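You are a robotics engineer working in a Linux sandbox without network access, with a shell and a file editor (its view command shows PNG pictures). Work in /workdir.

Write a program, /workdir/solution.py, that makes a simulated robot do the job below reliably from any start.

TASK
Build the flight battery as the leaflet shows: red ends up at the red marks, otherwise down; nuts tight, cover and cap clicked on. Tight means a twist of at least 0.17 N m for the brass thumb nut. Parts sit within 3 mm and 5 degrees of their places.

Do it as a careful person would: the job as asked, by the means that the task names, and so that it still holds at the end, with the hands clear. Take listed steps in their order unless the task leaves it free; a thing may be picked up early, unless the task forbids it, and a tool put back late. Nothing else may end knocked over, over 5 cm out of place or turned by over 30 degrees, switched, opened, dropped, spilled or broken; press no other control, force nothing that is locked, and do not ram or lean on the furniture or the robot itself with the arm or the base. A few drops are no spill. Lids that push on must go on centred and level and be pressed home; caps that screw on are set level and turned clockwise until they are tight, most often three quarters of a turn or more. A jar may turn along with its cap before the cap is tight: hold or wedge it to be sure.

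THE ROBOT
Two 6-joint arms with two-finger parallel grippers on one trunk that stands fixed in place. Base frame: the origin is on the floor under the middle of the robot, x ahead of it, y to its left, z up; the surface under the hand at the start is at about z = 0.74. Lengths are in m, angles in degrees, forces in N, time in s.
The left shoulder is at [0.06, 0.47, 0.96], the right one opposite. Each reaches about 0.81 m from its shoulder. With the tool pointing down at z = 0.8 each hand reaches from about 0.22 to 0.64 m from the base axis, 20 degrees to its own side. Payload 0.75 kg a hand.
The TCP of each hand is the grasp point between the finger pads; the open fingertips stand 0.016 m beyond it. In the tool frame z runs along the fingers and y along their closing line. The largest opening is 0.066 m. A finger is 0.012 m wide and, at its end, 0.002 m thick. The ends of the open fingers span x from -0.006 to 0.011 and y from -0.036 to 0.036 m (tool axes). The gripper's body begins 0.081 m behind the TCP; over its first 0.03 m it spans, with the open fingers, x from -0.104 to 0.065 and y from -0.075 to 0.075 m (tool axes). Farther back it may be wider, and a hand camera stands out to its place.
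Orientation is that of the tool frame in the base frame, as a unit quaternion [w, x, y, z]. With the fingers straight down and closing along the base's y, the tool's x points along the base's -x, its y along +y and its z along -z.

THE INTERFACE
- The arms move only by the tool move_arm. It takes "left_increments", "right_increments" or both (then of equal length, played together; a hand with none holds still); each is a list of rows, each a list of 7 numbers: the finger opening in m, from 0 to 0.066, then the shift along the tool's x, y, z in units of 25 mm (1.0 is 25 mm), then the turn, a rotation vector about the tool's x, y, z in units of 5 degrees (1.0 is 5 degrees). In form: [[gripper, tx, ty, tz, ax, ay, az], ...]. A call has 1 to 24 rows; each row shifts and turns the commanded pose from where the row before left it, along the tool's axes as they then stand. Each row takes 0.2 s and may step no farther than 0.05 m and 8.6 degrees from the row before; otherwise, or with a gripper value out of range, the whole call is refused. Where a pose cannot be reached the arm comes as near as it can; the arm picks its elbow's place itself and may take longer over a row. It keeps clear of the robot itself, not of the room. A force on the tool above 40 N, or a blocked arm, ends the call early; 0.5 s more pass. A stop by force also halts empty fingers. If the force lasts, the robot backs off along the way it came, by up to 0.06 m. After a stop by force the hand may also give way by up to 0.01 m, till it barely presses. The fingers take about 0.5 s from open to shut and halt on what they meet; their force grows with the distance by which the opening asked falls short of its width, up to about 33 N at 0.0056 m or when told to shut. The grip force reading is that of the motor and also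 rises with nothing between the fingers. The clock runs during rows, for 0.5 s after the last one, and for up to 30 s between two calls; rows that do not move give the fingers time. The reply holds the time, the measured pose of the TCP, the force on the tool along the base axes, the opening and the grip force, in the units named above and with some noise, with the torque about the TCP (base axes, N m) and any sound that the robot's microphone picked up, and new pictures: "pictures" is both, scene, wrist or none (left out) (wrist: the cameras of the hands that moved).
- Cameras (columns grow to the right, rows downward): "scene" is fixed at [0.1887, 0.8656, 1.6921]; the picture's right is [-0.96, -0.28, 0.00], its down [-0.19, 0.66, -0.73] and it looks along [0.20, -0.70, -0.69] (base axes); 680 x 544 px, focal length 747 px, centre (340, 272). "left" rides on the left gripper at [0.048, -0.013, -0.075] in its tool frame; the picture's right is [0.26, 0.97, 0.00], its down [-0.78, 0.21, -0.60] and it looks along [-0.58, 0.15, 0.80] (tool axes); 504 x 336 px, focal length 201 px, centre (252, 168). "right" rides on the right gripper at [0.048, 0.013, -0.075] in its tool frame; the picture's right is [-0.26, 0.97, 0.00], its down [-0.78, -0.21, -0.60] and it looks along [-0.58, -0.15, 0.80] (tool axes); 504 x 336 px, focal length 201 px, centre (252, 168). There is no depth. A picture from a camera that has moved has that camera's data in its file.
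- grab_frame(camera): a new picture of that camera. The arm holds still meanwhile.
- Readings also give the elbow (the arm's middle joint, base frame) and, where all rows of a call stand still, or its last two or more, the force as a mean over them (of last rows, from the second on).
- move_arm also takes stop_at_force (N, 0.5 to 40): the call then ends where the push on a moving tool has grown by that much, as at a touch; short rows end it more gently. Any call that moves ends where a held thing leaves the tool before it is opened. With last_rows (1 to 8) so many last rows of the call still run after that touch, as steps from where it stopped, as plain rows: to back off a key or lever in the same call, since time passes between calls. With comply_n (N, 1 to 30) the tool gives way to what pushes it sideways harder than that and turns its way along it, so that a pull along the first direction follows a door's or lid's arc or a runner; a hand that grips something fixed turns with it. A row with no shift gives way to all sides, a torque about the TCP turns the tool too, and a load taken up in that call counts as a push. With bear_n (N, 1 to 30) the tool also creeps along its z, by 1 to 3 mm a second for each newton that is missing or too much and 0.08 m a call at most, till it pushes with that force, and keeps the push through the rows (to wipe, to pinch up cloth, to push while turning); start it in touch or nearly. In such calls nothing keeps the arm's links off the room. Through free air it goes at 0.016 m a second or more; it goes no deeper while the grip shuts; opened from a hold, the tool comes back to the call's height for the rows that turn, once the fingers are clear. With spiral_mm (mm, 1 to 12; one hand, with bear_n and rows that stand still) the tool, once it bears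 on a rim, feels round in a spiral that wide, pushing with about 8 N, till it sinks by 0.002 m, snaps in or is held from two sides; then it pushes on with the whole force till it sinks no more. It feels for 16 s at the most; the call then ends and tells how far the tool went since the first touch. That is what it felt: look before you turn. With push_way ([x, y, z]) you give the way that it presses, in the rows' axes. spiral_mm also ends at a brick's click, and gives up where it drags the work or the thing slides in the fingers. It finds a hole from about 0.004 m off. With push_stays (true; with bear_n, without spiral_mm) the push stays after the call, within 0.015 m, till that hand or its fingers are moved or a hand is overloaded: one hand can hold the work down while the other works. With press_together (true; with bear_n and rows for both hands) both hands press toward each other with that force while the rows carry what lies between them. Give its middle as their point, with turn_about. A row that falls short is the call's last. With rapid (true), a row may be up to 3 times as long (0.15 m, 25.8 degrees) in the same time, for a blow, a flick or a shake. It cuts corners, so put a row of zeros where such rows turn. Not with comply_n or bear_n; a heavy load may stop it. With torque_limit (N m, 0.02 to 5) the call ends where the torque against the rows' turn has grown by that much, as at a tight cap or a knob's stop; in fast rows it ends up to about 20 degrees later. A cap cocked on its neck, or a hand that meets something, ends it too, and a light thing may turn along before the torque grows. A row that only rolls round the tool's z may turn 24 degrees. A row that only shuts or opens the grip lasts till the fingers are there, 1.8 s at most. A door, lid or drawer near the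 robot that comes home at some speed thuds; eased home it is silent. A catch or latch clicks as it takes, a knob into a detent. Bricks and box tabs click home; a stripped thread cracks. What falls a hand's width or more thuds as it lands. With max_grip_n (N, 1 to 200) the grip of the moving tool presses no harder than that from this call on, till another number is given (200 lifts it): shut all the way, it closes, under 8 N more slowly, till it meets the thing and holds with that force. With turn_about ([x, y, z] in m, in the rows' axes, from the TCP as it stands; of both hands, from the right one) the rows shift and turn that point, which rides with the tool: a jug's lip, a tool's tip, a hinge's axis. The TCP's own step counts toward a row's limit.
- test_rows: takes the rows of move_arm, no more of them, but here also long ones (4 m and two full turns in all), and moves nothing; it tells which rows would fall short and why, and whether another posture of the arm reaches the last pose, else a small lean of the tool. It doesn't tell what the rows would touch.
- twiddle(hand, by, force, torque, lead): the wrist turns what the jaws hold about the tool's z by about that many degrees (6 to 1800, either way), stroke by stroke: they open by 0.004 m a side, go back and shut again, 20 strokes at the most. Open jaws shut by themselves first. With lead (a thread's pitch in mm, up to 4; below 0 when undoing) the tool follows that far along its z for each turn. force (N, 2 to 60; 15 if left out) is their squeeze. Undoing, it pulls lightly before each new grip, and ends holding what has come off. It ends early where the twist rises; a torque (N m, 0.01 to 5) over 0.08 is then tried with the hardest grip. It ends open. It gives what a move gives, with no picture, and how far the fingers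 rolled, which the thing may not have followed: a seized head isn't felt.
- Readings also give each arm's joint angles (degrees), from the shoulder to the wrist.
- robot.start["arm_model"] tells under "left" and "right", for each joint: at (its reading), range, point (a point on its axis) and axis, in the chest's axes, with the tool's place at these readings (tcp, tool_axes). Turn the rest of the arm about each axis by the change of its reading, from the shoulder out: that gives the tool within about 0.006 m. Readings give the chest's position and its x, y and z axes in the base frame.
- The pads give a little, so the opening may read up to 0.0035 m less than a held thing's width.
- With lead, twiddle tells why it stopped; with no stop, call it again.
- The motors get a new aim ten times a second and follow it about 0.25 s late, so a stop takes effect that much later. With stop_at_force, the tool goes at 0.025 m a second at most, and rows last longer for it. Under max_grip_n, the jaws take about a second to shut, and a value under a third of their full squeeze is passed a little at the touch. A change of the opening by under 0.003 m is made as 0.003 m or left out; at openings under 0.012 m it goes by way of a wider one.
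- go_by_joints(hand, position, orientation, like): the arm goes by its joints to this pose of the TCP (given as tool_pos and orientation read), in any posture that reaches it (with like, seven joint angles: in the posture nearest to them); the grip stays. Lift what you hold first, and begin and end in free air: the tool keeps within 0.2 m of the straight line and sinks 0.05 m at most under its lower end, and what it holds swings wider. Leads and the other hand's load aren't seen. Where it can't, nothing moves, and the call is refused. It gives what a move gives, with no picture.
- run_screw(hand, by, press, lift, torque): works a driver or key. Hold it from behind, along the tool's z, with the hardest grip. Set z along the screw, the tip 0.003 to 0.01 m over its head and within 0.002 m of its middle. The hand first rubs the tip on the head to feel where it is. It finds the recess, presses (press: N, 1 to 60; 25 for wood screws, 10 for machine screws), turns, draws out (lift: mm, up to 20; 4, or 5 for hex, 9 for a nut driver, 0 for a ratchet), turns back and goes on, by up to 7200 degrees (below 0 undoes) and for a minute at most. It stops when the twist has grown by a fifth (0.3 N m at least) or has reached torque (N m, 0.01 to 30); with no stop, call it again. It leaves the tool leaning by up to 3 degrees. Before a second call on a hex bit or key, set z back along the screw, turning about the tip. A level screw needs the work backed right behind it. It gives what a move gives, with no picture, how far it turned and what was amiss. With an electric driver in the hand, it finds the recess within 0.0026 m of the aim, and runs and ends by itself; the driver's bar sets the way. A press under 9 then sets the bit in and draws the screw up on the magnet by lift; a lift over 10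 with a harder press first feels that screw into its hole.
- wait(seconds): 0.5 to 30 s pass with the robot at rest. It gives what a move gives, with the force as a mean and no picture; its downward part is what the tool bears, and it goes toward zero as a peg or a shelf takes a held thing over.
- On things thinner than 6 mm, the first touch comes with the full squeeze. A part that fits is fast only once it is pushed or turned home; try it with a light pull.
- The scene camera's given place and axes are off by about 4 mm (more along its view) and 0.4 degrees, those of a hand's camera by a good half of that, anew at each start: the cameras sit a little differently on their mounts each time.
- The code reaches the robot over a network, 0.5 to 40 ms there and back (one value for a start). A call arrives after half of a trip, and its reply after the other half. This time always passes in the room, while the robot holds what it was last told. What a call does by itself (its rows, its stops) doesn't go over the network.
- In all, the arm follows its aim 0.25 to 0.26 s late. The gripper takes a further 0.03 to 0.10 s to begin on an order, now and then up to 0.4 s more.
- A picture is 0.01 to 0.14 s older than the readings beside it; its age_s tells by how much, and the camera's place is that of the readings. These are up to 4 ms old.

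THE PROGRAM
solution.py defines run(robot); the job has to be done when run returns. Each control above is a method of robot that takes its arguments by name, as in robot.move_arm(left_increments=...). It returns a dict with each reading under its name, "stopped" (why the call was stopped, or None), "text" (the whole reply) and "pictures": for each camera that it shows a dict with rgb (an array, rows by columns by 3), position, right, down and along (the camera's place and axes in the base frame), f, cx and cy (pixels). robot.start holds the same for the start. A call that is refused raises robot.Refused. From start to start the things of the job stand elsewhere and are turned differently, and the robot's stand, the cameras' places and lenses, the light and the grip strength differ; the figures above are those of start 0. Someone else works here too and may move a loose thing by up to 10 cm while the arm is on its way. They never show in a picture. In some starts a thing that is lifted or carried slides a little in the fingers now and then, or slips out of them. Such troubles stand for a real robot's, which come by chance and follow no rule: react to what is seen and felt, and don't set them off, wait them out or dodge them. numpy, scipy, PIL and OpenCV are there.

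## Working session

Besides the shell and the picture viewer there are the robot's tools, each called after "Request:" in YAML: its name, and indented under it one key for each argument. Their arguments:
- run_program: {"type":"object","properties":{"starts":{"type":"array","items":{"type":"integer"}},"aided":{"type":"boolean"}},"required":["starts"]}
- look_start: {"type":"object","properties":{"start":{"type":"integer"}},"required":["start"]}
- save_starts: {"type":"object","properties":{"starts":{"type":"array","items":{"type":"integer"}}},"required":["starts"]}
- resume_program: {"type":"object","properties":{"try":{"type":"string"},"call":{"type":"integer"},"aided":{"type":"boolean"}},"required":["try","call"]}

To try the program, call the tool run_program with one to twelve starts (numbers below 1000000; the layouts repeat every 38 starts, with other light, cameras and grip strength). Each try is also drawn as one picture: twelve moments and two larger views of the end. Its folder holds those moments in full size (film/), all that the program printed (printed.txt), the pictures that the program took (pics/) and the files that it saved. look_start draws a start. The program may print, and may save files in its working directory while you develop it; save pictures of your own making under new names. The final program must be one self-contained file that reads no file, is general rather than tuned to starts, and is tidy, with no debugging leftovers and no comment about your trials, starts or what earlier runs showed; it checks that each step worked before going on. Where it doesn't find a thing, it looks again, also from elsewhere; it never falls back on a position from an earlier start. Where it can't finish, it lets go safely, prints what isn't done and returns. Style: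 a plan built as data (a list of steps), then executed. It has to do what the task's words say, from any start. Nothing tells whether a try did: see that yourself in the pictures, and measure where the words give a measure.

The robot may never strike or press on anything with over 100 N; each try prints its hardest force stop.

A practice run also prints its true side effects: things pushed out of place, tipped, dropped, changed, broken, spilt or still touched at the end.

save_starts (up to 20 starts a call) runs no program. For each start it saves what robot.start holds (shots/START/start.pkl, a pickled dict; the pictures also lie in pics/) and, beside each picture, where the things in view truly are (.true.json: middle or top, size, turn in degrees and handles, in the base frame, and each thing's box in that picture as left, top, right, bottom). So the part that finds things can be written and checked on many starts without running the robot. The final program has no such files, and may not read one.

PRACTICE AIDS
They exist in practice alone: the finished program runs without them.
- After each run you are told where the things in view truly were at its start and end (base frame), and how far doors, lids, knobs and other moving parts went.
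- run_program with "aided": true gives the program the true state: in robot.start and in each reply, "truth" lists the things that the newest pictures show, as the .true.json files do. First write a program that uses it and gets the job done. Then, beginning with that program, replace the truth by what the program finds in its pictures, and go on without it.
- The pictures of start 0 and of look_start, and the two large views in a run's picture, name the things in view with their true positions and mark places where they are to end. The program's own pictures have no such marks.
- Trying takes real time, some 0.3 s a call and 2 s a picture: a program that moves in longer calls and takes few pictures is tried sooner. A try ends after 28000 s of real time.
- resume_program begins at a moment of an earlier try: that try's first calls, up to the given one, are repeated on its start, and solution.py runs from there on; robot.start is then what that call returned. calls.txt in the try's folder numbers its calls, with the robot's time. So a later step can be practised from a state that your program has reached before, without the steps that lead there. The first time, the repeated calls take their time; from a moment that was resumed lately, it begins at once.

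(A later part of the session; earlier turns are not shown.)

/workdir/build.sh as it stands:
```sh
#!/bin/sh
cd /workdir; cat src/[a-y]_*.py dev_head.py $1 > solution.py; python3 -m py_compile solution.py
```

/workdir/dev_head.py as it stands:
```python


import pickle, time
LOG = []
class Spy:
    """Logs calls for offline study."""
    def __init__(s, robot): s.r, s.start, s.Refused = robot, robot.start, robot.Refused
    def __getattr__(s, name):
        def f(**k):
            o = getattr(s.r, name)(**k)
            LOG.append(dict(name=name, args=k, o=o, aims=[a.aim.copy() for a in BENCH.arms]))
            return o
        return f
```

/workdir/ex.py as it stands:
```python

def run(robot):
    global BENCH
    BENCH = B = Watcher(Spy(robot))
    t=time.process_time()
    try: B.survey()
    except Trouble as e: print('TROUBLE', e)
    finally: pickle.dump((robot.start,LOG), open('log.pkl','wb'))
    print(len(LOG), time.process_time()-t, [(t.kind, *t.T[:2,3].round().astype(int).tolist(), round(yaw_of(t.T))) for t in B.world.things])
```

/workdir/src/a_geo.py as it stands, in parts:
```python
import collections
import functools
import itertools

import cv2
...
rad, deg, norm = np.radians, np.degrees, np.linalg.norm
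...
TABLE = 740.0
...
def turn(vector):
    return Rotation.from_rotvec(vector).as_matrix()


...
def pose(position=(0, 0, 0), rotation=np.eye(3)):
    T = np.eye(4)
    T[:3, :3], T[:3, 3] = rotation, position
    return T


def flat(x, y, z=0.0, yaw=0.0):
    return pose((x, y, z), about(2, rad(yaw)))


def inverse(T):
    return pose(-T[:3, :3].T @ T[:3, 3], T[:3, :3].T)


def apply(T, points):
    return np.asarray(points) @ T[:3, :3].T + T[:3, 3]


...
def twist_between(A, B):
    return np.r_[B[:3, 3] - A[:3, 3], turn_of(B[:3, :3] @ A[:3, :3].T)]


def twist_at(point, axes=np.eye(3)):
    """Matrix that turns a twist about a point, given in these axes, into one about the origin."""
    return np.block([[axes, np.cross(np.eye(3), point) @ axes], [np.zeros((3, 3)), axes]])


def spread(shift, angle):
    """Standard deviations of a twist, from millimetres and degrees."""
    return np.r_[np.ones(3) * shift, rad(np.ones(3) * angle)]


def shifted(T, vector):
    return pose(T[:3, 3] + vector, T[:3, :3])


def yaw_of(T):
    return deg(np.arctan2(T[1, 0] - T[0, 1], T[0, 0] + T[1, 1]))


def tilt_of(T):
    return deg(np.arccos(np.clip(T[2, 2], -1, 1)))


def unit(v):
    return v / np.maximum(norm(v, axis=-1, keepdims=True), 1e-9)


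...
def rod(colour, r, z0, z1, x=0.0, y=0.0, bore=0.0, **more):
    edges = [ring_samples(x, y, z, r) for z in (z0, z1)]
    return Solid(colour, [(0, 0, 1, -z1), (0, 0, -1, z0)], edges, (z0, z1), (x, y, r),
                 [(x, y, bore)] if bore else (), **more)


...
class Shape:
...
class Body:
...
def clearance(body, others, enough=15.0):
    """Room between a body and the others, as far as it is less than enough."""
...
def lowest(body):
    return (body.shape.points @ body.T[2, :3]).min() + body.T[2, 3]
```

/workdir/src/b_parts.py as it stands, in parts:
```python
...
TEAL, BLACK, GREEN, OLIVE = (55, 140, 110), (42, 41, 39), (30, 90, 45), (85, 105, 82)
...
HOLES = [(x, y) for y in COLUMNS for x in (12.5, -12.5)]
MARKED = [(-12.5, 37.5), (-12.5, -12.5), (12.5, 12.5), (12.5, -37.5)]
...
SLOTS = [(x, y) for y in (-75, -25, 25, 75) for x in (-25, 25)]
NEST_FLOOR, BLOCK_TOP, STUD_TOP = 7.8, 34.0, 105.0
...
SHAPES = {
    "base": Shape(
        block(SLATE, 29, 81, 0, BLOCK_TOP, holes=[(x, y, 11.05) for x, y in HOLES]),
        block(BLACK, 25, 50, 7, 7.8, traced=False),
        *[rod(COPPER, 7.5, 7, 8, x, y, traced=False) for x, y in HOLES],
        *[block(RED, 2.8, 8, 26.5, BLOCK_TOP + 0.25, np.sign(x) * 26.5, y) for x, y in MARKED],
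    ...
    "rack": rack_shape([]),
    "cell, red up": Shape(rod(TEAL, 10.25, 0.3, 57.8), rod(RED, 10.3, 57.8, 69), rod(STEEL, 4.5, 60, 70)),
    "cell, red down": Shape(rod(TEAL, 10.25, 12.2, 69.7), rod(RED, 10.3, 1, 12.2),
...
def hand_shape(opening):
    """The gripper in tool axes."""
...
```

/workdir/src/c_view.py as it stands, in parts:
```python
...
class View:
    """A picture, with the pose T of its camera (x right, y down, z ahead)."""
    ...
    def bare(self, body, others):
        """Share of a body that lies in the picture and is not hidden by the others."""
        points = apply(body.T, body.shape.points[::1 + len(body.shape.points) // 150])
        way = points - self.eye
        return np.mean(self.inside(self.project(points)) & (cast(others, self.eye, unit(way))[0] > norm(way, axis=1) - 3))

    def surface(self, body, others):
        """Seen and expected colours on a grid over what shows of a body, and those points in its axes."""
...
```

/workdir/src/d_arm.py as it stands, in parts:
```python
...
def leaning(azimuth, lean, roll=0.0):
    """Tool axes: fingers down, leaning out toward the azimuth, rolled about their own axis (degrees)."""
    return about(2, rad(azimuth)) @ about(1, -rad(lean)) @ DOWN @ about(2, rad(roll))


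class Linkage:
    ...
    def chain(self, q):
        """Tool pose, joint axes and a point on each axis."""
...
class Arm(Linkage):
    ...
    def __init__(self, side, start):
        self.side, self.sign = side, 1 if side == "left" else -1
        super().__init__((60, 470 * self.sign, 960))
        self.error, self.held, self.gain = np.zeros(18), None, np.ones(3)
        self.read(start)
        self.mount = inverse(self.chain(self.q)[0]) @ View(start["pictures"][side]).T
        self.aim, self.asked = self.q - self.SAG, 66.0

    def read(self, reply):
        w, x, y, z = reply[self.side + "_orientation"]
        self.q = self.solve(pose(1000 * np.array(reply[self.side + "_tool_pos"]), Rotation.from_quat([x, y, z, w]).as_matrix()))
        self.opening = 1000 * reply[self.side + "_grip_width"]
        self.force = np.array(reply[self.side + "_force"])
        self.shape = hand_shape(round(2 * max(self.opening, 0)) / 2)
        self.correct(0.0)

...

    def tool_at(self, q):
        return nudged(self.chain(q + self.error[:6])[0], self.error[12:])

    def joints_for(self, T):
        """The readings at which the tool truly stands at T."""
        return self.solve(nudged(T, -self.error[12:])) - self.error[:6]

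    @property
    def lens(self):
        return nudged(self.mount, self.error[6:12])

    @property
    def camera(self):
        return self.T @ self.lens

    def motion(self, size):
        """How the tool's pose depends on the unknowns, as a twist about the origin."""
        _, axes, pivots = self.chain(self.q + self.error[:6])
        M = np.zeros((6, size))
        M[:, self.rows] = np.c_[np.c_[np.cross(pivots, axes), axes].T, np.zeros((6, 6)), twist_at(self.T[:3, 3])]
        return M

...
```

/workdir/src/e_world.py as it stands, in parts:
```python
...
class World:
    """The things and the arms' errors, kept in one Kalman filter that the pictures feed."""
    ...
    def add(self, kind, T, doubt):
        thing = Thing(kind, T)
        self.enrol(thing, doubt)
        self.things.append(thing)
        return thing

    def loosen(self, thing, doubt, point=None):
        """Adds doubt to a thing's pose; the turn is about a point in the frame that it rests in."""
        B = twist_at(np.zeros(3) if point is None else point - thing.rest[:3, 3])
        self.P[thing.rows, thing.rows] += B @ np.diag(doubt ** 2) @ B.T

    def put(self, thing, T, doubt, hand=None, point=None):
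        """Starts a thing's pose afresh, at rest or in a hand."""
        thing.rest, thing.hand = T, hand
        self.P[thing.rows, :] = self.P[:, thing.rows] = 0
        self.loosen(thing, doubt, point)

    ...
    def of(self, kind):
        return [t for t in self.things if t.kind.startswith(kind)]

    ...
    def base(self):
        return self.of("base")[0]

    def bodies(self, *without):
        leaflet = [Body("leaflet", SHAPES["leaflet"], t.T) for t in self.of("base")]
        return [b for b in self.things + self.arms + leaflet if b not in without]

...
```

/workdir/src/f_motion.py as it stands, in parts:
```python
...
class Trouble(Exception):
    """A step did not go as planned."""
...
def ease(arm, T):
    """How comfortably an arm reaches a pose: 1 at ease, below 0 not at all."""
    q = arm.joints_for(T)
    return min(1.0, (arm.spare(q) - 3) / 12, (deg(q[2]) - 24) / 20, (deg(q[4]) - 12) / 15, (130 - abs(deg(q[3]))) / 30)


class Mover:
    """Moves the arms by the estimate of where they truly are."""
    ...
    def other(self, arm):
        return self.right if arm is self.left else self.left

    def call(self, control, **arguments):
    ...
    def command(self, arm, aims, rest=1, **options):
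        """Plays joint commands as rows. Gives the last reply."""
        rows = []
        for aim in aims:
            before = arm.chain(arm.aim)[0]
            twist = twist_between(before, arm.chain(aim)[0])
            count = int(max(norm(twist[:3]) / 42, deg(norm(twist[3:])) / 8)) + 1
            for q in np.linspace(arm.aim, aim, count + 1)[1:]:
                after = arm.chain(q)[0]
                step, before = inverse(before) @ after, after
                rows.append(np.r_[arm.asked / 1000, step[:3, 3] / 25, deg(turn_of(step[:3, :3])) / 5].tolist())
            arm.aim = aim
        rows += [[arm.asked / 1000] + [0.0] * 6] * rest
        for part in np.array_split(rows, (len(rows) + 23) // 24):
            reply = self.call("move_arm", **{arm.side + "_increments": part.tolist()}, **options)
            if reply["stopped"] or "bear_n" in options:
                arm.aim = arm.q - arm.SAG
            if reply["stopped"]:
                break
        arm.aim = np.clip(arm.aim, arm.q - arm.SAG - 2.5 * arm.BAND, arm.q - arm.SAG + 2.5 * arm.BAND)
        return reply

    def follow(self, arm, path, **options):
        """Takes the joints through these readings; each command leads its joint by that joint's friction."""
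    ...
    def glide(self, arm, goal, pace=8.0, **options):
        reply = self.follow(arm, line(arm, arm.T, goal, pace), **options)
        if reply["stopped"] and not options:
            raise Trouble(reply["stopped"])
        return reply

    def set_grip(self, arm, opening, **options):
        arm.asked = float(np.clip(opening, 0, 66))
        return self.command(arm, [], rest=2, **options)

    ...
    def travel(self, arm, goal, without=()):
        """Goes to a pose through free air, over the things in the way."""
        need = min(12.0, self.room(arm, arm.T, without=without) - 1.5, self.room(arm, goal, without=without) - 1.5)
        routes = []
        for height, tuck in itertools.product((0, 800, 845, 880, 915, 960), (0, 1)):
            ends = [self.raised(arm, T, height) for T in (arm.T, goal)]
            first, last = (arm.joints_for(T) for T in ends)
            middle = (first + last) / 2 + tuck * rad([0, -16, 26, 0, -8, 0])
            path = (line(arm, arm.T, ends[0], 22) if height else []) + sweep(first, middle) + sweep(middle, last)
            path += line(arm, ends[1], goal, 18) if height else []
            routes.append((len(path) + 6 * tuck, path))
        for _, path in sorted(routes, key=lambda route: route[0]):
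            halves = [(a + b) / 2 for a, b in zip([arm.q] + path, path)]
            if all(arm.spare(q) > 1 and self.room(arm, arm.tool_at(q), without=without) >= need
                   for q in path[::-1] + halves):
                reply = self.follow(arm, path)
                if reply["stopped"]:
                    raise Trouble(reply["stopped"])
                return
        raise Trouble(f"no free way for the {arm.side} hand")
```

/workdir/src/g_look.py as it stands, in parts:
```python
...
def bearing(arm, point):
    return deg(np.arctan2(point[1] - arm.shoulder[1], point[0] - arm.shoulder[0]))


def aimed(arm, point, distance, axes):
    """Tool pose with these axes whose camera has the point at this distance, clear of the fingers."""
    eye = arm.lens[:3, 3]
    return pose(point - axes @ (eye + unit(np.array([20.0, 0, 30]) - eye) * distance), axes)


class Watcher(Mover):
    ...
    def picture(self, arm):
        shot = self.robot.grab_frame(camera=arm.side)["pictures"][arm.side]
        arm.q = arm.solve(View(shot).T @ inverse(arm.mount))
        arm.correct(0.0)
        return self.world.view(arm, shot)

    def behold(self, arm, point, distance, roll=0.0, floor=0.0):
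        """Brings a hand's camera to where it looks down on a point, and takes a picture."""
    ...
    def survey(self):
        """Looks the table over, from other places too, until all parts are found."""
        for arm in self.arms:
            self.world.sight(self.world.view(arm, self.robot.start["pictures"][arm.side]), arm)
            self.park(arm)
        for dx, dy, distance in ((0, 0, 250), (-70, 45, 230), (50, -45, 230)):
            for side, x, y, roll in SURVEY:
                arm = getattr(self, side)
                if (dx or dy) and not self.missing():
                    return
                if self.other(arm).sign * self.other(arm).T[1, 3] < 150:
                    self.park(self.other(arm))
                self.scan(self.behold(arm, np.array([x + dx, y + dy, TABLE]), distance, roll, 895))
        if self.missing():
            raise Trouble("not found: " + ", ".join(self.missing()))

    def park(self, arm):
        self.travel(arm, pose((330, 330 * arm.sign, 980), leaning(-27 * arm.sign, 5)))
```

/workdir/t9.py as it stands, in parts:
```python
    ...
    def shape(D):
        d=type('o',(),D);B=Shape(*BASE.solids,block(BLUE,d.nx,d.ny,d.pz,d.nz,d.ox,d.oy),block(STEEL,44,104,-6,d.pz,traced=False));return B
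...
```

```bash
cd /workdir && python3 - <<'E'
s=open('src/d_arm.py').read()
s=s.replace("        self.aim, self.asked = self.q - self.SAG, 66.0\n","        self.aim, self.aim_known, self.asked = self.q - self.SAG, False, 66.0\n")
s=s.replace('''    @property
    def lens(self):''','''    def jacobian(self, point):
        """The twist about a point that each joint makes."""
        _, axes, pivots = self.chain(self.q + self.error[:6])
        return np.c_[np.cross(axes, point - pivots), axes].T

    @property
    def lens(self):''')
s=s.replace('''        _, axes, pivots = self.chain(self.q + self.error[:6])
        M = np.zeros((6, size))
        M[:, self.rows] = np.c_[np.c_[np.cross(pivots, axes), axes].T, np.zeros((6, 6)), twist_at(self.T[:3, 3])]''','''        M = np.zeros((6, size))
        M[:, self.rows] = np.c_[self.jacobian(np.zeros(3)), np.zeros((6, 6)), twist_at(self.T[:3, 3])]''')
open('src/d_arm.py','w').write(s)

s=open('src/f_motion.py').read()
s=s.replace('''                arm.aim = arm.q - arm.SAG
            if reply["stopped"]:
                break
        arm.aim = np.clip(arm.aim, arm.q - arm.SAG - 2.5 * arm.BAND, arm.q - arm.SAG + 2.5 * arm.BAND)
        return reply
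''','''                arm.aim, arm.aim_known = arm.q - arm.SAG, False
            if reply["stopped"]:
                break
        return reply

    def relax(self, arm):
        """Sets the command anew, to where the arm stands at rest; for free air only."""
        T = arm.chain(arm.q - arm.SAG)[0]
        x, y, z, w = Rotation.from_matrix(T[:3, :3]).as_quat()
        like = np.insert(deg(arm.q) * np.array([-arm.sign, 1, 1, -arm.sign, 1, -arm.sign]), 2, 0)
        with contextlib.suppress(self.robot.Refused):
            aim = arm.q - arm.SAG
            self.call("go_by_joints", hand=arm.side, position=(T[:3, 3] / 1000).tolist(), orientation=[w, x, y, z],
                      like=like.tolist())
            arm.aim, arm.aim_known = aim, True
''')
s=s.replace('''        need = min(12.0,''','''        if not arm.aim_known and self.room(arm, arm.T) > 10:
            self.relax(arm)
        need = min(12.0,''')
s=s.replace('''    def set_grip(''','''    def settle(self, arm, goal, point, allowed, above=False):
        """Trims the tool's pose with the lightest joints that will do. Tells whether it got there.

        The errors that are allowed are those at a point (tool axes). With above, the tool stays
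        over the goal, such that a move of the shoulder alone will take it there.
        """
        for attempt in range(7):
            here = apply(arm.T, point)
            error = np.r_[apply(goal, point) - here, twist_between(arm.T, goal)[3:]]
            J = arm.jacobian(here)
            if above:
                error, J = error - J[:, 1] * error[2] / J[2, 1], J - np.outer(J[:, 1], J[2] / J[2, 1])
            error, J = error / allowed, J / allowed[:, None]
            self.note("settle", attempt, error * np.r_[allowed[:3], deg(allowed[3:])])
            if np.abs(error).max() < 1 or attempt == 6:
                return np.abs(error).max() < 1
            for joints in ([3, 4], [3, 4, 5], [2, 3, 4, 5], [0, 3, 4, 5], [0, 2, 3, 4, 5], [0, 1, 2, 3, 4, 5][::1]):
                change = np.zeros(6)
                change[joints] = np.linalg.lstsq(J[:, joints], error, rcond=1e-6)[0]
                if np.abs(error - J @ change).max() < 0.7:
                    break
            if above:
                change[1] = -(arm.jacobian(here)[2] @ change) / arm.jacobian(here)[2, 1] if change[2] ** 2 > 1e-4 else 0
            self.follow(arm, [arm.q + change / 2, arm.q + change])

    def dip(self, arm, drop, pace=3.0, **options):
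        """Lowers (or raises) the tool by the shoulder alone, which leaves the other joints as they are trimmed."""
        angle = -drop / arm.jacobian(arm.T[:3, 3])[2, 1]
        steps = np.linspace(0, angle, int(abs(drop) / pace) + 2)[1:]
        return self.follow(arm, [arm.q + np.eye(6)[1] * step for step in steps], **options)

    def note(self, *words):
        pass

    def set_grip(''')
open('src/f_motion.py','w').write(s)
s=open('src/a_geo.py').read()
s=s.replace("import collections\n","import collections\nimport contextlib\nimport copy\n")
open('src/a_geo.py','w').write(s)

s=open('src/b_parts.py').read()
s=s.replace('''    "cell, red up":''','''    "cell": Shape(rod(TEAL, 10.25, 0.3, 69.7)),
    "cell, red up":''')
open('src/b_parts.py','w').write(s)

s=open('src/g_look.py').read()
s=s.replace('''def aimed(arm, point, distance, axes):''','''def aimed(arm, point, distance, axes, ahead=20.0):''').replace("np.array([20.0, 0, 30])","np.array([ahead, 0, 30])")
s=s.replace('''        return self.world.view(arm, shot)
''','''        arm.view = self.world.view(arm, shot)
        return arm.view
''')
s=s.replace('''            self.world.sight(self.world.view(arm, self.robot.start["pictures"][arm.side]), arm)
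''','''            arm.view = self.world.view(arm, self.robot.start["pictures"][arm.side])
            self.world.sight(arm.view, arm)
''')
s+='''
    def sort_cells(self):
        """Tells the cells in the rack apart by the colour of their upper ends."""
        world, rack = self.world, self.world.of("rack")[0]
        for attempt, roll in enumerate((0, 30, -30)):
            view = self.behold(self.left, rack.T[:3, 3] + 40 * Z, 190 + 20 * attempt, roll, 860)
            if not world.of("cell"):
                if not world.sight(view, rack):
                    continue
                rack.shape = SHAPES["rack"]
                for x, y in SLOTS:
                    world.add("cell", rack.T @ flat(x, y, 6), spread((1.5, 1.5, 0.5), (0.5, 0.5, 1)))
            for cell in [t for t in world.things if t.kind == "cell"]:
                seen, _, points = view.surface(cell, world.bodies(cell))
                band = seen[(points[:, 2] > 60) & (norm(points[:, :2], axis=1) > 6)]
                red = band[:, 0] > 1.5 * band[:, 1]
                if len(band) > 15 and abs(red.mean() - 0.3) > 0.15:
                    cell.kind = "cell, red up" if red.mean() > 0.3 else "cell, red down"
                    cell.shape = SHAPES[cell.kind]
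                    self.note(cell.kind, red.mean(), world.sight(view, cell), view.share)
            if len(world.of("cell, red")) == len(SLOTS):
                return
        raise Trouble("the cells' ends could not be told apart")

    def post(self, observer, body, hands):
        """Puts the idle hand's camera where it sees a body from the side, out of the working hand's way."""
        if observer.asked < 66:
            self.set_grip(observer, 66)
        point, worker = apply(body.T, body.shape.middle), self.other(observer)
        others = self.world.bodies(*self.arms, worker.held) + hands
        across = unit(point - apply(hands[0].T, worker.lens[:3, 3]))
        options = []
        for swing, lean, distance in itertools.product(range(-60, 61, 15), (25, 35, 45, 55), (150, 175, 200, 240, 290)):
            T = aimed(observer, point, distance, leaning(bearing(observer, point) + swing, lean), 27)
            if ease(observer, T) > 0.3:
                parallel = abs(unit(point - apply(T, observer.lens[:3, 3])) @ across)
                options.append((distance / 60 + 3 * parallel ** 2 - ease(observer, T), T))
        view = copy.copy(observer.view)
        for least in (0.75, 0.4):
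            for _, T in sorted(options, key=lambda option: option[0]):
                hand = Body("hand", observer.shape, T)
                view.T = T @ observer.lens
                if lowest(hand) > TABLE + 30 and clearance(hand, others, 22) >= 22 and view.bare(body, others + [hand]) > least:
                    return self.travel(observer, T)
        self.park(observer)
'''
open('src/g_look.py','w').write(s)

open('src/h_hand.py','w').write('''

# ------------------------------------------------------ taking and placing

# Where a part is gripped: the place in its axes, the height of the fingertips, its width there, the opening
# on the way in, and the bearings that the tool may have in the part's axes (None: any, the place is round).
Grip = collections.namedtuple("Grip", "x y tip width opening bearings")
GRIPS = {
    "cell": Grip(0, 0, 55, 21, 36, None),
    "frame": Grip(0, 63, 6, 16, 30, None),
    "link": Grip(0, 0, 5.5, 11.8, 28, (0, 180)),
    "board": Grip(0, 0, 13.5, 18, 32, None),
    "nut": Grip(0, 0, 3, 25, 40, None),
    "cover": Grip(0, -50, 55, 58, 66, (90, -90)),
    "cap": Grip(0, 0, 2.5, 24.5, 40, None),
}
ROUND = ("cell", "nut", "cap")
PAD = np.array([4.0, 0, 12])


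def family(thing):
    return thing.kind.split(",")[0]


def holding(grip, azimuth, lean):
    """Pose of the tool in the axes of a part that it grips."""
    R = leaning(azimuth, lean)
    return pose(np.array([grip.x, grip.y, grip.tip + 6 * np.sin(rad(lean)) + 4 * np.cos(rad(lean))]) - R @ PAD, R)


class Handler(Watcher):
    """Takes parts up and brings them over their places."""

    def merit(self, arm, T, opening, thing, rise):
        """How good a pose of the tool is for gripping or letting go: below 0 it will not do."""
        comfort = min(ease(arm, T), ease(arm, shifted(T, rise * Z)))
        if comfort < 0:
            return comfort - 1
        room = self.room(arm, T, opening, (thing, self.other(arm)), 6.0)
        return min(comfort, (room - 0.5) / 5) + 0.2 * comfort - 0.1 * abs(arm.joints_for(T)[3])

    def plan(self, arm, thing, target, rise=20.0):
        """The tool's pose in the part's axes, and the part's pose at its target, that suit both ends best."""
        grip, options = GRIPS[family(thing)], []
        bearings = grip.bearings or range(-180, 180, 12)
        for lean in range(10, 61, 5):
            holds = [holding(grip, azimuth, lean) for azimuth in bearings]
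            puts = [self.merit(arm, target @ G, grip.width + 7, thing, rise) for G in holds]
            if max(puts) < 0:
                continue
            takes = [self.merit(arm, thing.T @ G, grip.opening, thing, 35) for G in holds]
            k = np.argmax(takes if family(thing) in ROUND else np.minimum(takes, puts))
            j = np.argmax(puts) if family(thing) in ROUND else k
            options.append((min(takes[k], puts[j]) + 0.3 * (takes[k] + puts[j]) - lean / 100, min(takes[k], puts[j]),
                            holds[k], target @ holds[j] @ inverse(holds[k])))
            self.note("plan", lean, bearings[k], bearings[j], takes[k], puts[j])
        options = [option for option in options if option[1] > 0]
        if not options:
            raise Trouble(f"no grip suits the {thing.kind}")
        return max(options, key=lambda option: option[0])[2:]

    def upright(self, thing, doubt):
        self.world.loosen(thing, spread((doubt, doubt, 0.1), (0.05, 0.05, 1.5 * doubt)))

    def take(self, arm, thing, hold):
        """Grips a part where the pictures show it, and lifts it."""
        grip, world = GRIPS[family(thing)], self.world
        top = thing.shape.points[:, 2].max() - grip.tip
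        self.set_grip(arm, grip.opening)
        self.travel(arm, shifted(thing.T @ hold, (top + 22) * Z))
        self.upright(thing, 2.0)
        view = self.picture(arm)
        if not world.sight(view, thing):
            raise Trouble(f"the {thing.kind} is not where it was")
        self.note("seen", view.share, thing.T[:3, 3])
        self.glide(arm, shifted(thing.T @ hold, (top + 8) * Z))
        world.sight(self.picture(arm), thing)
        self.settle(arm, shifted(thing.T @ hold, top / 2 * Z), PAD, spread((1.2, 1.2, 1), (3, 3, 3)), above=True)
        self.glide(arm, thing.T @ hold, 4)
        self.settle(arm, thing.T @ hold, PAD, spread((1, 1, 1.8), (3, 3, 3)))
        self.note("at grip", world.sight(self.picture(arm), thing), arm.view.share, twist_between(thing.T @ hold, arm.T))
        self.set_grip(arm, 0)
        self.note("shut", arm.opening, twist_between(thing.T @ hold, arm.T))
        if not -4.5 < arm.opening - grip.width < 1.5:
            raise Trouble(f"the fingers missed the {thing.kind}")
        self.attach(arm, thing, grip)

    def attach(self, arm, thing, grip):
        """The shut fingers centre a part and square it up."""
        T = inverse(arm.T) @ thing.T
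        point = apply(T, (grip.x, grip.y, grip.tip + 5))
        if grip.bearings is None:
            twist = np.cross(T[:3, 2], unit(T[:3, 2] * (1, 0, 1)))
        else:
            face = T[:3, np.abs(T[1, :2]).argmax()]
            twist = np.cross(face, Y) * np.sign(face[1])
        T = pose(point * (1, 0, 1), turn(twist)) @ pose(-point) @ T
        self.world.put(thing, T, spread((0.8, 0.5, 0.8), 1.5), arm, point)
        arm.held = thing

    def watch(self, arm, marks):
        """Looks at the held part and at the things that it is to fit, with both cameras."""
        found = False
        for eye in (arm, self.other(arm)):
            view = self.picture(eye)
            for thing in marks + [arm.held]:
                seen = self.world.sight(view, thing)
                self.note("watch", eye.side, thing.kind, seen, view.share, view.surprise)
                found |= thing is arm.held and bool(seen)
        return found

    def line_up(self, arm, entry, marks, allowed):
        """Brings the held part over the pose at which it enters its place, entry(), so that a dip sets it in."""
        thing = arm.held
        self.travel(arm, shifted(entry() @ inverse(thing.rest), 22 * Z))
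        self.world.loosen(thing, spread(0.7, 1.5), PAD)
        if not self.watch(arm, marks):
            raise Trouble(f"the {thing.kind} is not seen in the hand")
        goal = entry() @ inverse(thing.rest)
        self.follow(arm, [arm.joints_for(goal) + np.eye(6)[1] * h / arm.jacobian(goal[:3, 3])[2, 1] for h in (18, 14, 11)])
        for _ in range(2):
            self.watch(arm, marks)
            before = arm.q
            self.settle(arm, entry() @ inverse(thing.rest), thing.rest[:3, 3], allowed, above=True)
            if np.abs(arm.q - before).max() < rad(1):
                break

    def let_go(self, arm, T, doubt, opening):
        thing, arm.held = arm.held, None
        self.set_grip(arm, opening)
        self.world.put(thing, T, doubt)
        return thing
''')

s=open('dev_head.py').read()
s+='''
np.set_printoptions(precision=2, suppress=True, linewidth=200)
NOTES = open('notes.txt', 'w')
def note(self, *words):
    print(len(LOG), *[('%.2f' % w if isinstance(w, float) else w) for w in words], file=NOTES, flush=True)
Mover.note = note
View.surprise = View.share = 0.0
_sight = World.sight
def sight(self, view, body, *a, **k):
    view.fitted = None
    r = _sight(self, view, body, *a, **k)
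    if view.fitted is not None and SHOW:
        edges, off, trust = view.fitted
        lo = np.maximum(edges.pixel.min(0) - 14, 0).astype(int); hi = np.minimum(edges.pixel.max(0) + 14, view.size).astype(int)
        s = 400 / max(hi - lo)
        im = cv2.resize((255 * (np.clip(view.rgb[lo[1]:hi[1], lo[0]:hi[0], ::-1], 0, 255) / 255) ** .7).astype('u1'), None, fx=s, fy=s, interpolation=cv2.INTER_CUBIC)
        for p, o, t in zip(edges.pixel, off, trust):
            cv2.circle(im, tuple(np.round(((p + .5 - lo) * s - .5) * 16).astype(int)), 14, (0, 255, 0) if t > .3 and abs(o) < .8 else (0, 0, 255) if t > .3 else (255, 0, 255), -1, cv2.LINE_AA, 4)
        cv2.imwrite('fit_%04d_%s_%s.jpg' % (len(LOG), view.arm.side[0], body.kind.replace(', red ', '_')), im[::-1, ::-1])
    return r
World.sight = sight
SHOW = True
def save_state(B, name='state'):
    r, B.robot = B.robot, None
    pickle.dump((len(LOG), B), open('%s_%d.pkl' % (name, len(LOG)), 'wb')); B.robot = r
'''
open('dev_head.py','w').write(s)
open('ex.py','w').write('''
def cell_step(B, x, y):
    arm, W = B.left, B.world
    kind = "cell, red up" if (x, y) in MARKED else "cell, red down"
    cell = min((c for c in W.of(kind) if not c.placed), key=lambda c: norm(c.T[:2, 3] - arm.shoulder[:2]))
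    hold, target = B.plan(arm, cell, W.base.T @ flat(x, y, BLOCK_TOP - 9), 35)
    yaw = yaw_of(inverse(W.base.T) @ target)
    entry = lambda: W.base.T @ flat(x, y, BLOCK_TOP, yaw)
    B.take(arm, cell, hold)
    B.glide(arm, shifted(arm.T, 30 * Z), 6)
    B.line_up(arm, entry, [W.base], spread((0.25, 0.25, 1), (1.5, 1.5, 10)))
    B.note('before dip', apply(inverse(entry()), cell.T[:3, 3]), tilt_of(cell.T))
    B.dip(arm, cell.T[2, 3] - entry()[2, 3] + 10)
    B.note('after dip', apply(inverse(entry()), cell.T[:3, 3]), tilt_of(cell.T), arm.force)
    B.watch(arm, [W.base])
    B.note('after look', apply(inverse(entry()), cell.T[:3, 3]), tilt_of(cell.T))
    if cell.T[2, 3] - entry()[2, 3] > -3: raise Trouble('not in')
    B.let_go(arm, W.base.T @ flat(x, y, 6), spread((.4, .4, 3), 1), 29)
    cell.placed = True
    B.glide(arm, shifted(arm.T, 30 * Z), 6)
    for eye in B.arms:
        v = B.picture(eye); W.sight(v, W.base); B.note('seated', W.sight(v, cell), v.share, apply(inverse(W.base.T), cell.T[:3, 3]), tilt_of(cell.T))

def run(robot):
    global BENCH, SHOW
    BENCH = B = Handler(Spy(robot))
    t=time.process_time()
    try:
        SHOW = False
        B.survey(); B.sort_cells(); W = B.world
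        SHOW = True
        hands = [Body('hand', hand_shape(30), W.base.T @ flat(x, y, z) @ holding(GRIPS['cell'], -45, 35)) for x, y in HOLES[:2] + HOLES[-2:] for z in (25, 60)]
        B.post(B.right, Body('cell', SHAPES['cell'], W.base.T @ flat(0, 0, 25)), hands)
        for x, y in HOLES[:3]: cell_step(B, x, y)
    except Trouble as e: print('TROUBLE', e)
    finally: pickle.dump((robot.start,LOG), open('log.pkl','wb'))
    print(len(LOG), time.process_time()-t)
''')
E
./build.sh ex.py
```

```text
(no output)
```

Request:
run_program:
  starts: [0]

```text
start 0: the program ran to its end; ended at 190 s after 142 calls; force stops 0; side effects: pack cell4 is still touched; picture: runs/011_start0/film.png
truly, at the start (base frame, m): round cell middle [0.47, 0.285, 0.781], turned 112.0 degrees; round cell middle [0.517, 0.304, 0.781], turned 112.0 degrees; round cell middle [0.489, 0.239, 0.781], turned 112.0 degrees; round cell middle [0.536, 0.257, 0.781], turned 112.0 degrees; round cell middle [0.508, 0.192, 0.781], turned 112.0 degrees; round cell middle [0.554, 0.211, 0.781], turned 112.0 degrees; round cell middle [0.527, 0.146, 0.781], turned 112.0 degrees; round cell middle [0.573, 0.165, 0.781], turned 112.0 degrees; link frame middle [0.654, 0.259, 0.748], turned -97.0 degrees; copper link middle [0.441, -0.114, 0.746], turned -103.0 degrees; copper link middle [0.456, -0.213, 0.746], turned -78.0 degrees; copper link middle [0.357, -0.18, 0.746], turned -128.0 degrees; copper link middle [0.404, -0.354, 0.746], turned -99.0 degrees; balance board middle [0.557, -0.256, 0.756], turned -85.0 degrees; brass thumb nut middle [0.487, -0.383, 0.747], turned -71.0 degrees; brass thumb nut middle [0.612, -0.416, 0.747], turned -109.0 degrees
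truly, at the end (base frame, m): round cell middle [0.586, -0.067, 0.786], turned 149.0 degrees; round cell middle [0.517, 0.304, 0.781], turned 112.0 degrees; round cell middle [0.563, -0.067, 0.786], turned 146.0 degrees; round cell middle [0.536, 0.257, 0.781], turned 112.0 degrees; round cell middle [0.588, -0.045, 0.817], turned 42.0 degrees; round cell middle [0.554, 0.211, 0.781], turned 112.0 degrees; round cell middle [0.527, 0.146, 0.781], turned 112.0 degrees; round cell middle [0.573, 0.165, 0.781], turned 112.0 degrees; link frame middle [0.654, 0.259, 0.748], turned -97.0 degrees; copper link middle [0.456, -0.213, 0.746], turned -78.0 degrees; copper link middle [0.357, -0.18, 0.746], turned -128.0 degrees; copper link middle [0.404, -0.354, 0.746], turned -99.0 degrees; balance board middle [0.557, -0.256, 0.756], turned -85.0 degrees; brass thumb nut middle [0.487, -0.383, 0.747], turned -71.0 degrees; brass thumb nut middle [0.612, -0.416, 0.747], turned -109.0 degrees; battery cover middle [0.659, -0.237, 0.78], turned -89.0 degrees
TROUBLE not in
142 10.779655063
```

```bash
cd /workdir && grep -v plan runs/011_start0/notes.txt | cut -c1-150
```

```text
25 cell, red up 0.79 True 0.89
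25 cell, red down 0.00 True 0.81
25 cell, red down 0.00 True 0.69
25 cell, red down 0.00 True 0.96
25 cell, red down 0.00 True 0.71
25 cell, red up 0.95 True 0.88
25 cell, red up 0.88 True 0.74
25 cell, red up 0.97 True 0.93
30 seen 0.96 [472.35 287.53 746.39]
32 settle 0 [ 7.36 -0.63  0.   -0.43 -1.96 -0.11]
33 settle 1 [-2.26 -1.46  0.   -0.4   1.08 -0.67]
34 settle 2 [-0.75 -0.26 -0.   -0.01  0.92 -0.19]
35 settle 0 [ 3.03 -0.45  1.25 -0.15 -0.47  0.28]
36 settle 1 [-0.39 -1.05  1.76 -0.26 -0.24 -0.49]
37 settle 2 [-0.97 -0.48  1.09  0.04 -0.3  -0.81]
38 at grip True 0.84 [ 0.12 -0.04  0.34 -0.    0.    0.01]
39 shut 19.50 [ 0.04 -0.41 -0.71 -0.    0.01  0.01]
43 watch left base True 0.87 4.65
43 watch left cell, red up True 0.93 3.63
44 watch right base True 0.95 2.93
44 watch right cell, red up True 0.84 2.78
46 watch left base True 0.90 4.82
46 watch left cell, red up True 0.93 0.70
47 watch right base True 0.92 0.23
47 watch right cell, red up True 0.73 0.67
47 settle 0 [ 4.06 -2.16  0.   -0.53 -0.73  0.04]
48 settle 1 [-2.13 -0.29  0.    0.04  0.73  0.02]
49 settle 2 [ 0.68 -0.56  0.    0.14 -0.31 -0.31]
50 settle 3 [ 0.78 -0.74  0.   -0.   -0.27  0.05]
51 settle 4 [ 0.97 -0.86  0.    0.23 -0.56 -0.34]
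52 settle 5 [ 1.09  0.26 -0.    0.52 -0.59 -0.16]
53 settle 6 [ 1.07  0.28  0.    0.53 -0.58 -0.16]
54 watch left base True 0.88 1.35
54 watch left cell, red up True 0.93 0.30
55 watch right base True 0.92 0.42
55 watch right cell, red up True 0.91 0.19
55 settle 0 [ 1.9   0.21  0.    0.49 -0.66 -0.26]
56 settle 1 [-0.5   0.84  0.    0.56 -0.05 -0.11]
57 settle 2 [ 1.28 -1.24  0.    0.02 -0.68 -0.19]
58 settle 3 [-0.4  -1.18  0.    0.43 -0.38 -0.6 ]
59 settle 4 [-0.13 -0.78  0.    0.66 -0.53 -0.63]
60 settle 5 [ 0.   -0.68  0.    0.71 -0.67 -0.55]
61 settle 6 [-0.12 -0.28  0.    1.18 -0.87 -0.52]
61 before dip [ 0.42  0.48 -1.92] 1.44
62 after dip [  0.8    2.75 -13.64] 1.73 [-5.4  3.4  2.5]
63 watch left base True 0.95 3.24
63 watch left cell, red up True 0.89 0.70
64 watch right base True 0.92 1.08
64 watch right cell, red up True 0.89 0.01
64 after look [ -0.08   2.48 -12.25] 1.76
67 seated True 0.94 [ 12.43 -37.96   3.76] 0.96
68 seated True 0.92 [ 12.44 -37.97   3.76] 0.95
72 seen 0.92 [491.28 240.92 746.28]
74 settle 0 [ 5.53 -1.55  0.   -0.64 -1.58 -0.03]
75 settle 1 [-1.84 -0.78  0.    0.06 -1.38 -2.12]
76 settle 2 [ 0.84 -0.61 -0.   -0.05 -1.54 -1.22]
77 settle 0 [-0.9  -1.57  1.79 -0.39  0.5  -0.05]
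78 settle 1 [ 1.25 -0.1   0.76  0.15 -0.06  0.24]
79 settle 2 [ 0.41 -0.66  0.98  0.07  0.16  0.13]
80 at grip True 0.88 [-0.96 -0.11  0.09 -0.   -0.   -0.  ]
81 shut 19.50 [ 0.41  0.5  -0.97 -0.   -0.   -0.  ]
85 watch left base True 0.87 2.09
85 watch left cell, red down True 0.93 2.14
86 watch right base True 0.90 2.02
86 watch right cell, red down True 0.95 1.85
88 watch left base True 0.93 1.30
88 watch left cell, red down True 0.91 0.24
89 watch right base True 0.91 0.24
89 watch right cell, red down True 0.86 0.24
89 settle 0 [ 3.35 -0.58  0.   -0.36 -0.5   0.2 ]
90 settle 1 [ 0.59 -1.76  0.   -0.5  -0.01  0.3 ]
91 settle 2 [ 1.1  -0.93  0.    0.17 -0.45 -0.01]
92 settle 3 [-0.43 -1.34  0.    0.37 -0.13 -0.43]
93 settle 4 [ 0.03 -0.6   0.    0.7  -0.27 -0.38]
94 settle 5 [-0.99 -0.47  0.    0.98 -0.36 -0.78]
95 settle 6 [ 0.25 -1.39 -0.    0.11 -0.    0.74]
96 watch left base True 0.93 1.73
96 watch left cell, red down True 0.88 0.63
97 watch right base True 0.91 0.04
97 watch right cell, red down True 0.83 0.19
97 settle 0 [ 1.06 -0.95  0.    0.26  0.02  0.8 ]
98 settle 1 [ 0.31  0.44  0.    0.83 -0.    0.79]
99 settle 2 [ 0.31  0.3   0.    0.72 -0.    0.69]
100 settle 3 [ 0.51  0.17  0.    0.65 -0.07  0.82]
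101 settle 4 [-0.19  0.84 -0.    1.04  0.12  0.69]
102 settle 5 [ 0.34 -0.58  0.    0.68 -0.16  0.7 ]
103 settle 6 [ 0.35  0.3   0.    1.39 -0.67  0.14]
103 before dip [-0.24  0.84 -2.89] 1.47
104 after dip [  1.52   2.34 -12.96] 1.02 [-1.5  4.7  3.3]
105 watch left base True 0.93 10.01
105 watch left cell, red down True 0.71 0.40
106 watch right base True 0.88 0.70
106 watch right cell, red down True 0.89 0.05
106 after look [  0.4    1.74 -11.56] 1.00
109 seated True 0.78 [-12.37 -37.04   3.69] 0.63
110 seated True 0.62 [-12.33 -37.08   3.58] 0.53
113 seen 0.92 [510.99 193.76 746.42]
115 settle 0 [ 3.02 -3.4   0.   -1.32 -1.18 -0.12]
116 settle 1 [ 1.78  0.21  0.   -0.56 -0.92  0.72]
117 settle 2 [ 0.74  0.92  0.   -0.67 -0.77  1.24]
118 settle 0 [ 0.88  1.88  1.24  0.48 -0.24  0.21]
119 settle 1 [ 1.42 -0.67  2.02 -0.   -0.18 -0.26]
120 settle 2 [-1.27  2.09  2.5   0.25  0.18  0.43]
121 settle 3 [ 2.24 -1.33  2.4  -0.58 -1.04 -0.37]
122 settle 4 [-0.61  2.21  0.63 -0.24 -0.78  0.23]
123 settle 5 [-1.64 -0.28 -1.72 -1.02 -0.23  0.1 ]
124 settle 6 [ 1.01  0.14  0.65 -0.28 -0.96 -0.46]
125 at grip True 0.86 [-0.08  0.15  0.51  0.01  0.02  0.01]
126 shut 19.80 [ 0.05 -0.83 -0.76  0.    0.02  0.01]
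129 watch left base True 0.86 2.56
129 watch left cell, red down True 0.90 1.27
130 watch right base True 0.89 0.01
130 watch right cell, red down True 1.00 0.27
132 watch left base True 0.89 0.98
132 watch left cell, red down True 0.85 0.07
133 watch right base True 0.94 0.02
133 watch right cell, red down True 1.00 0.05
133 settle 0 [ 0.02 -2.22  0.   -0.05 -0.05 -0.18]
134 settle 1 [ 1.01  0.59  0.    0.67 -0.45 -0.2 ]
135 settle 2 [ 1.45  0.92  0.    0.78 -0.53 -0.08]
136 settle 3 [ 1.59  1.07  0.    0.79 -0.51 -0.09]
137 settle 4 [ 1.65  1.1   0.    0.8  -0.5  -0.09]
138 settle 5 [ 1.49  1.31  0.    0.72 -0.46 -0.13]
139 settle 6 [ 1.16  1.32  0.    0.76 -0.31 -0.12]
139 before dip [-0.01 -1.75 -0.83] 0.77
140 after dip [ 3.14 -1.99 -0.66] 0.84 [-7.5 10.9  8.3]
141 watch left base True 0.91 0.43
141 watch left cell, red down True 0.79 0.28
142 watch right base True 0.91 0.01
142 watch right cell, red down True 0.93 0.05
142 after look [ 2.94 -2.22  0.5 ] 0.92
```

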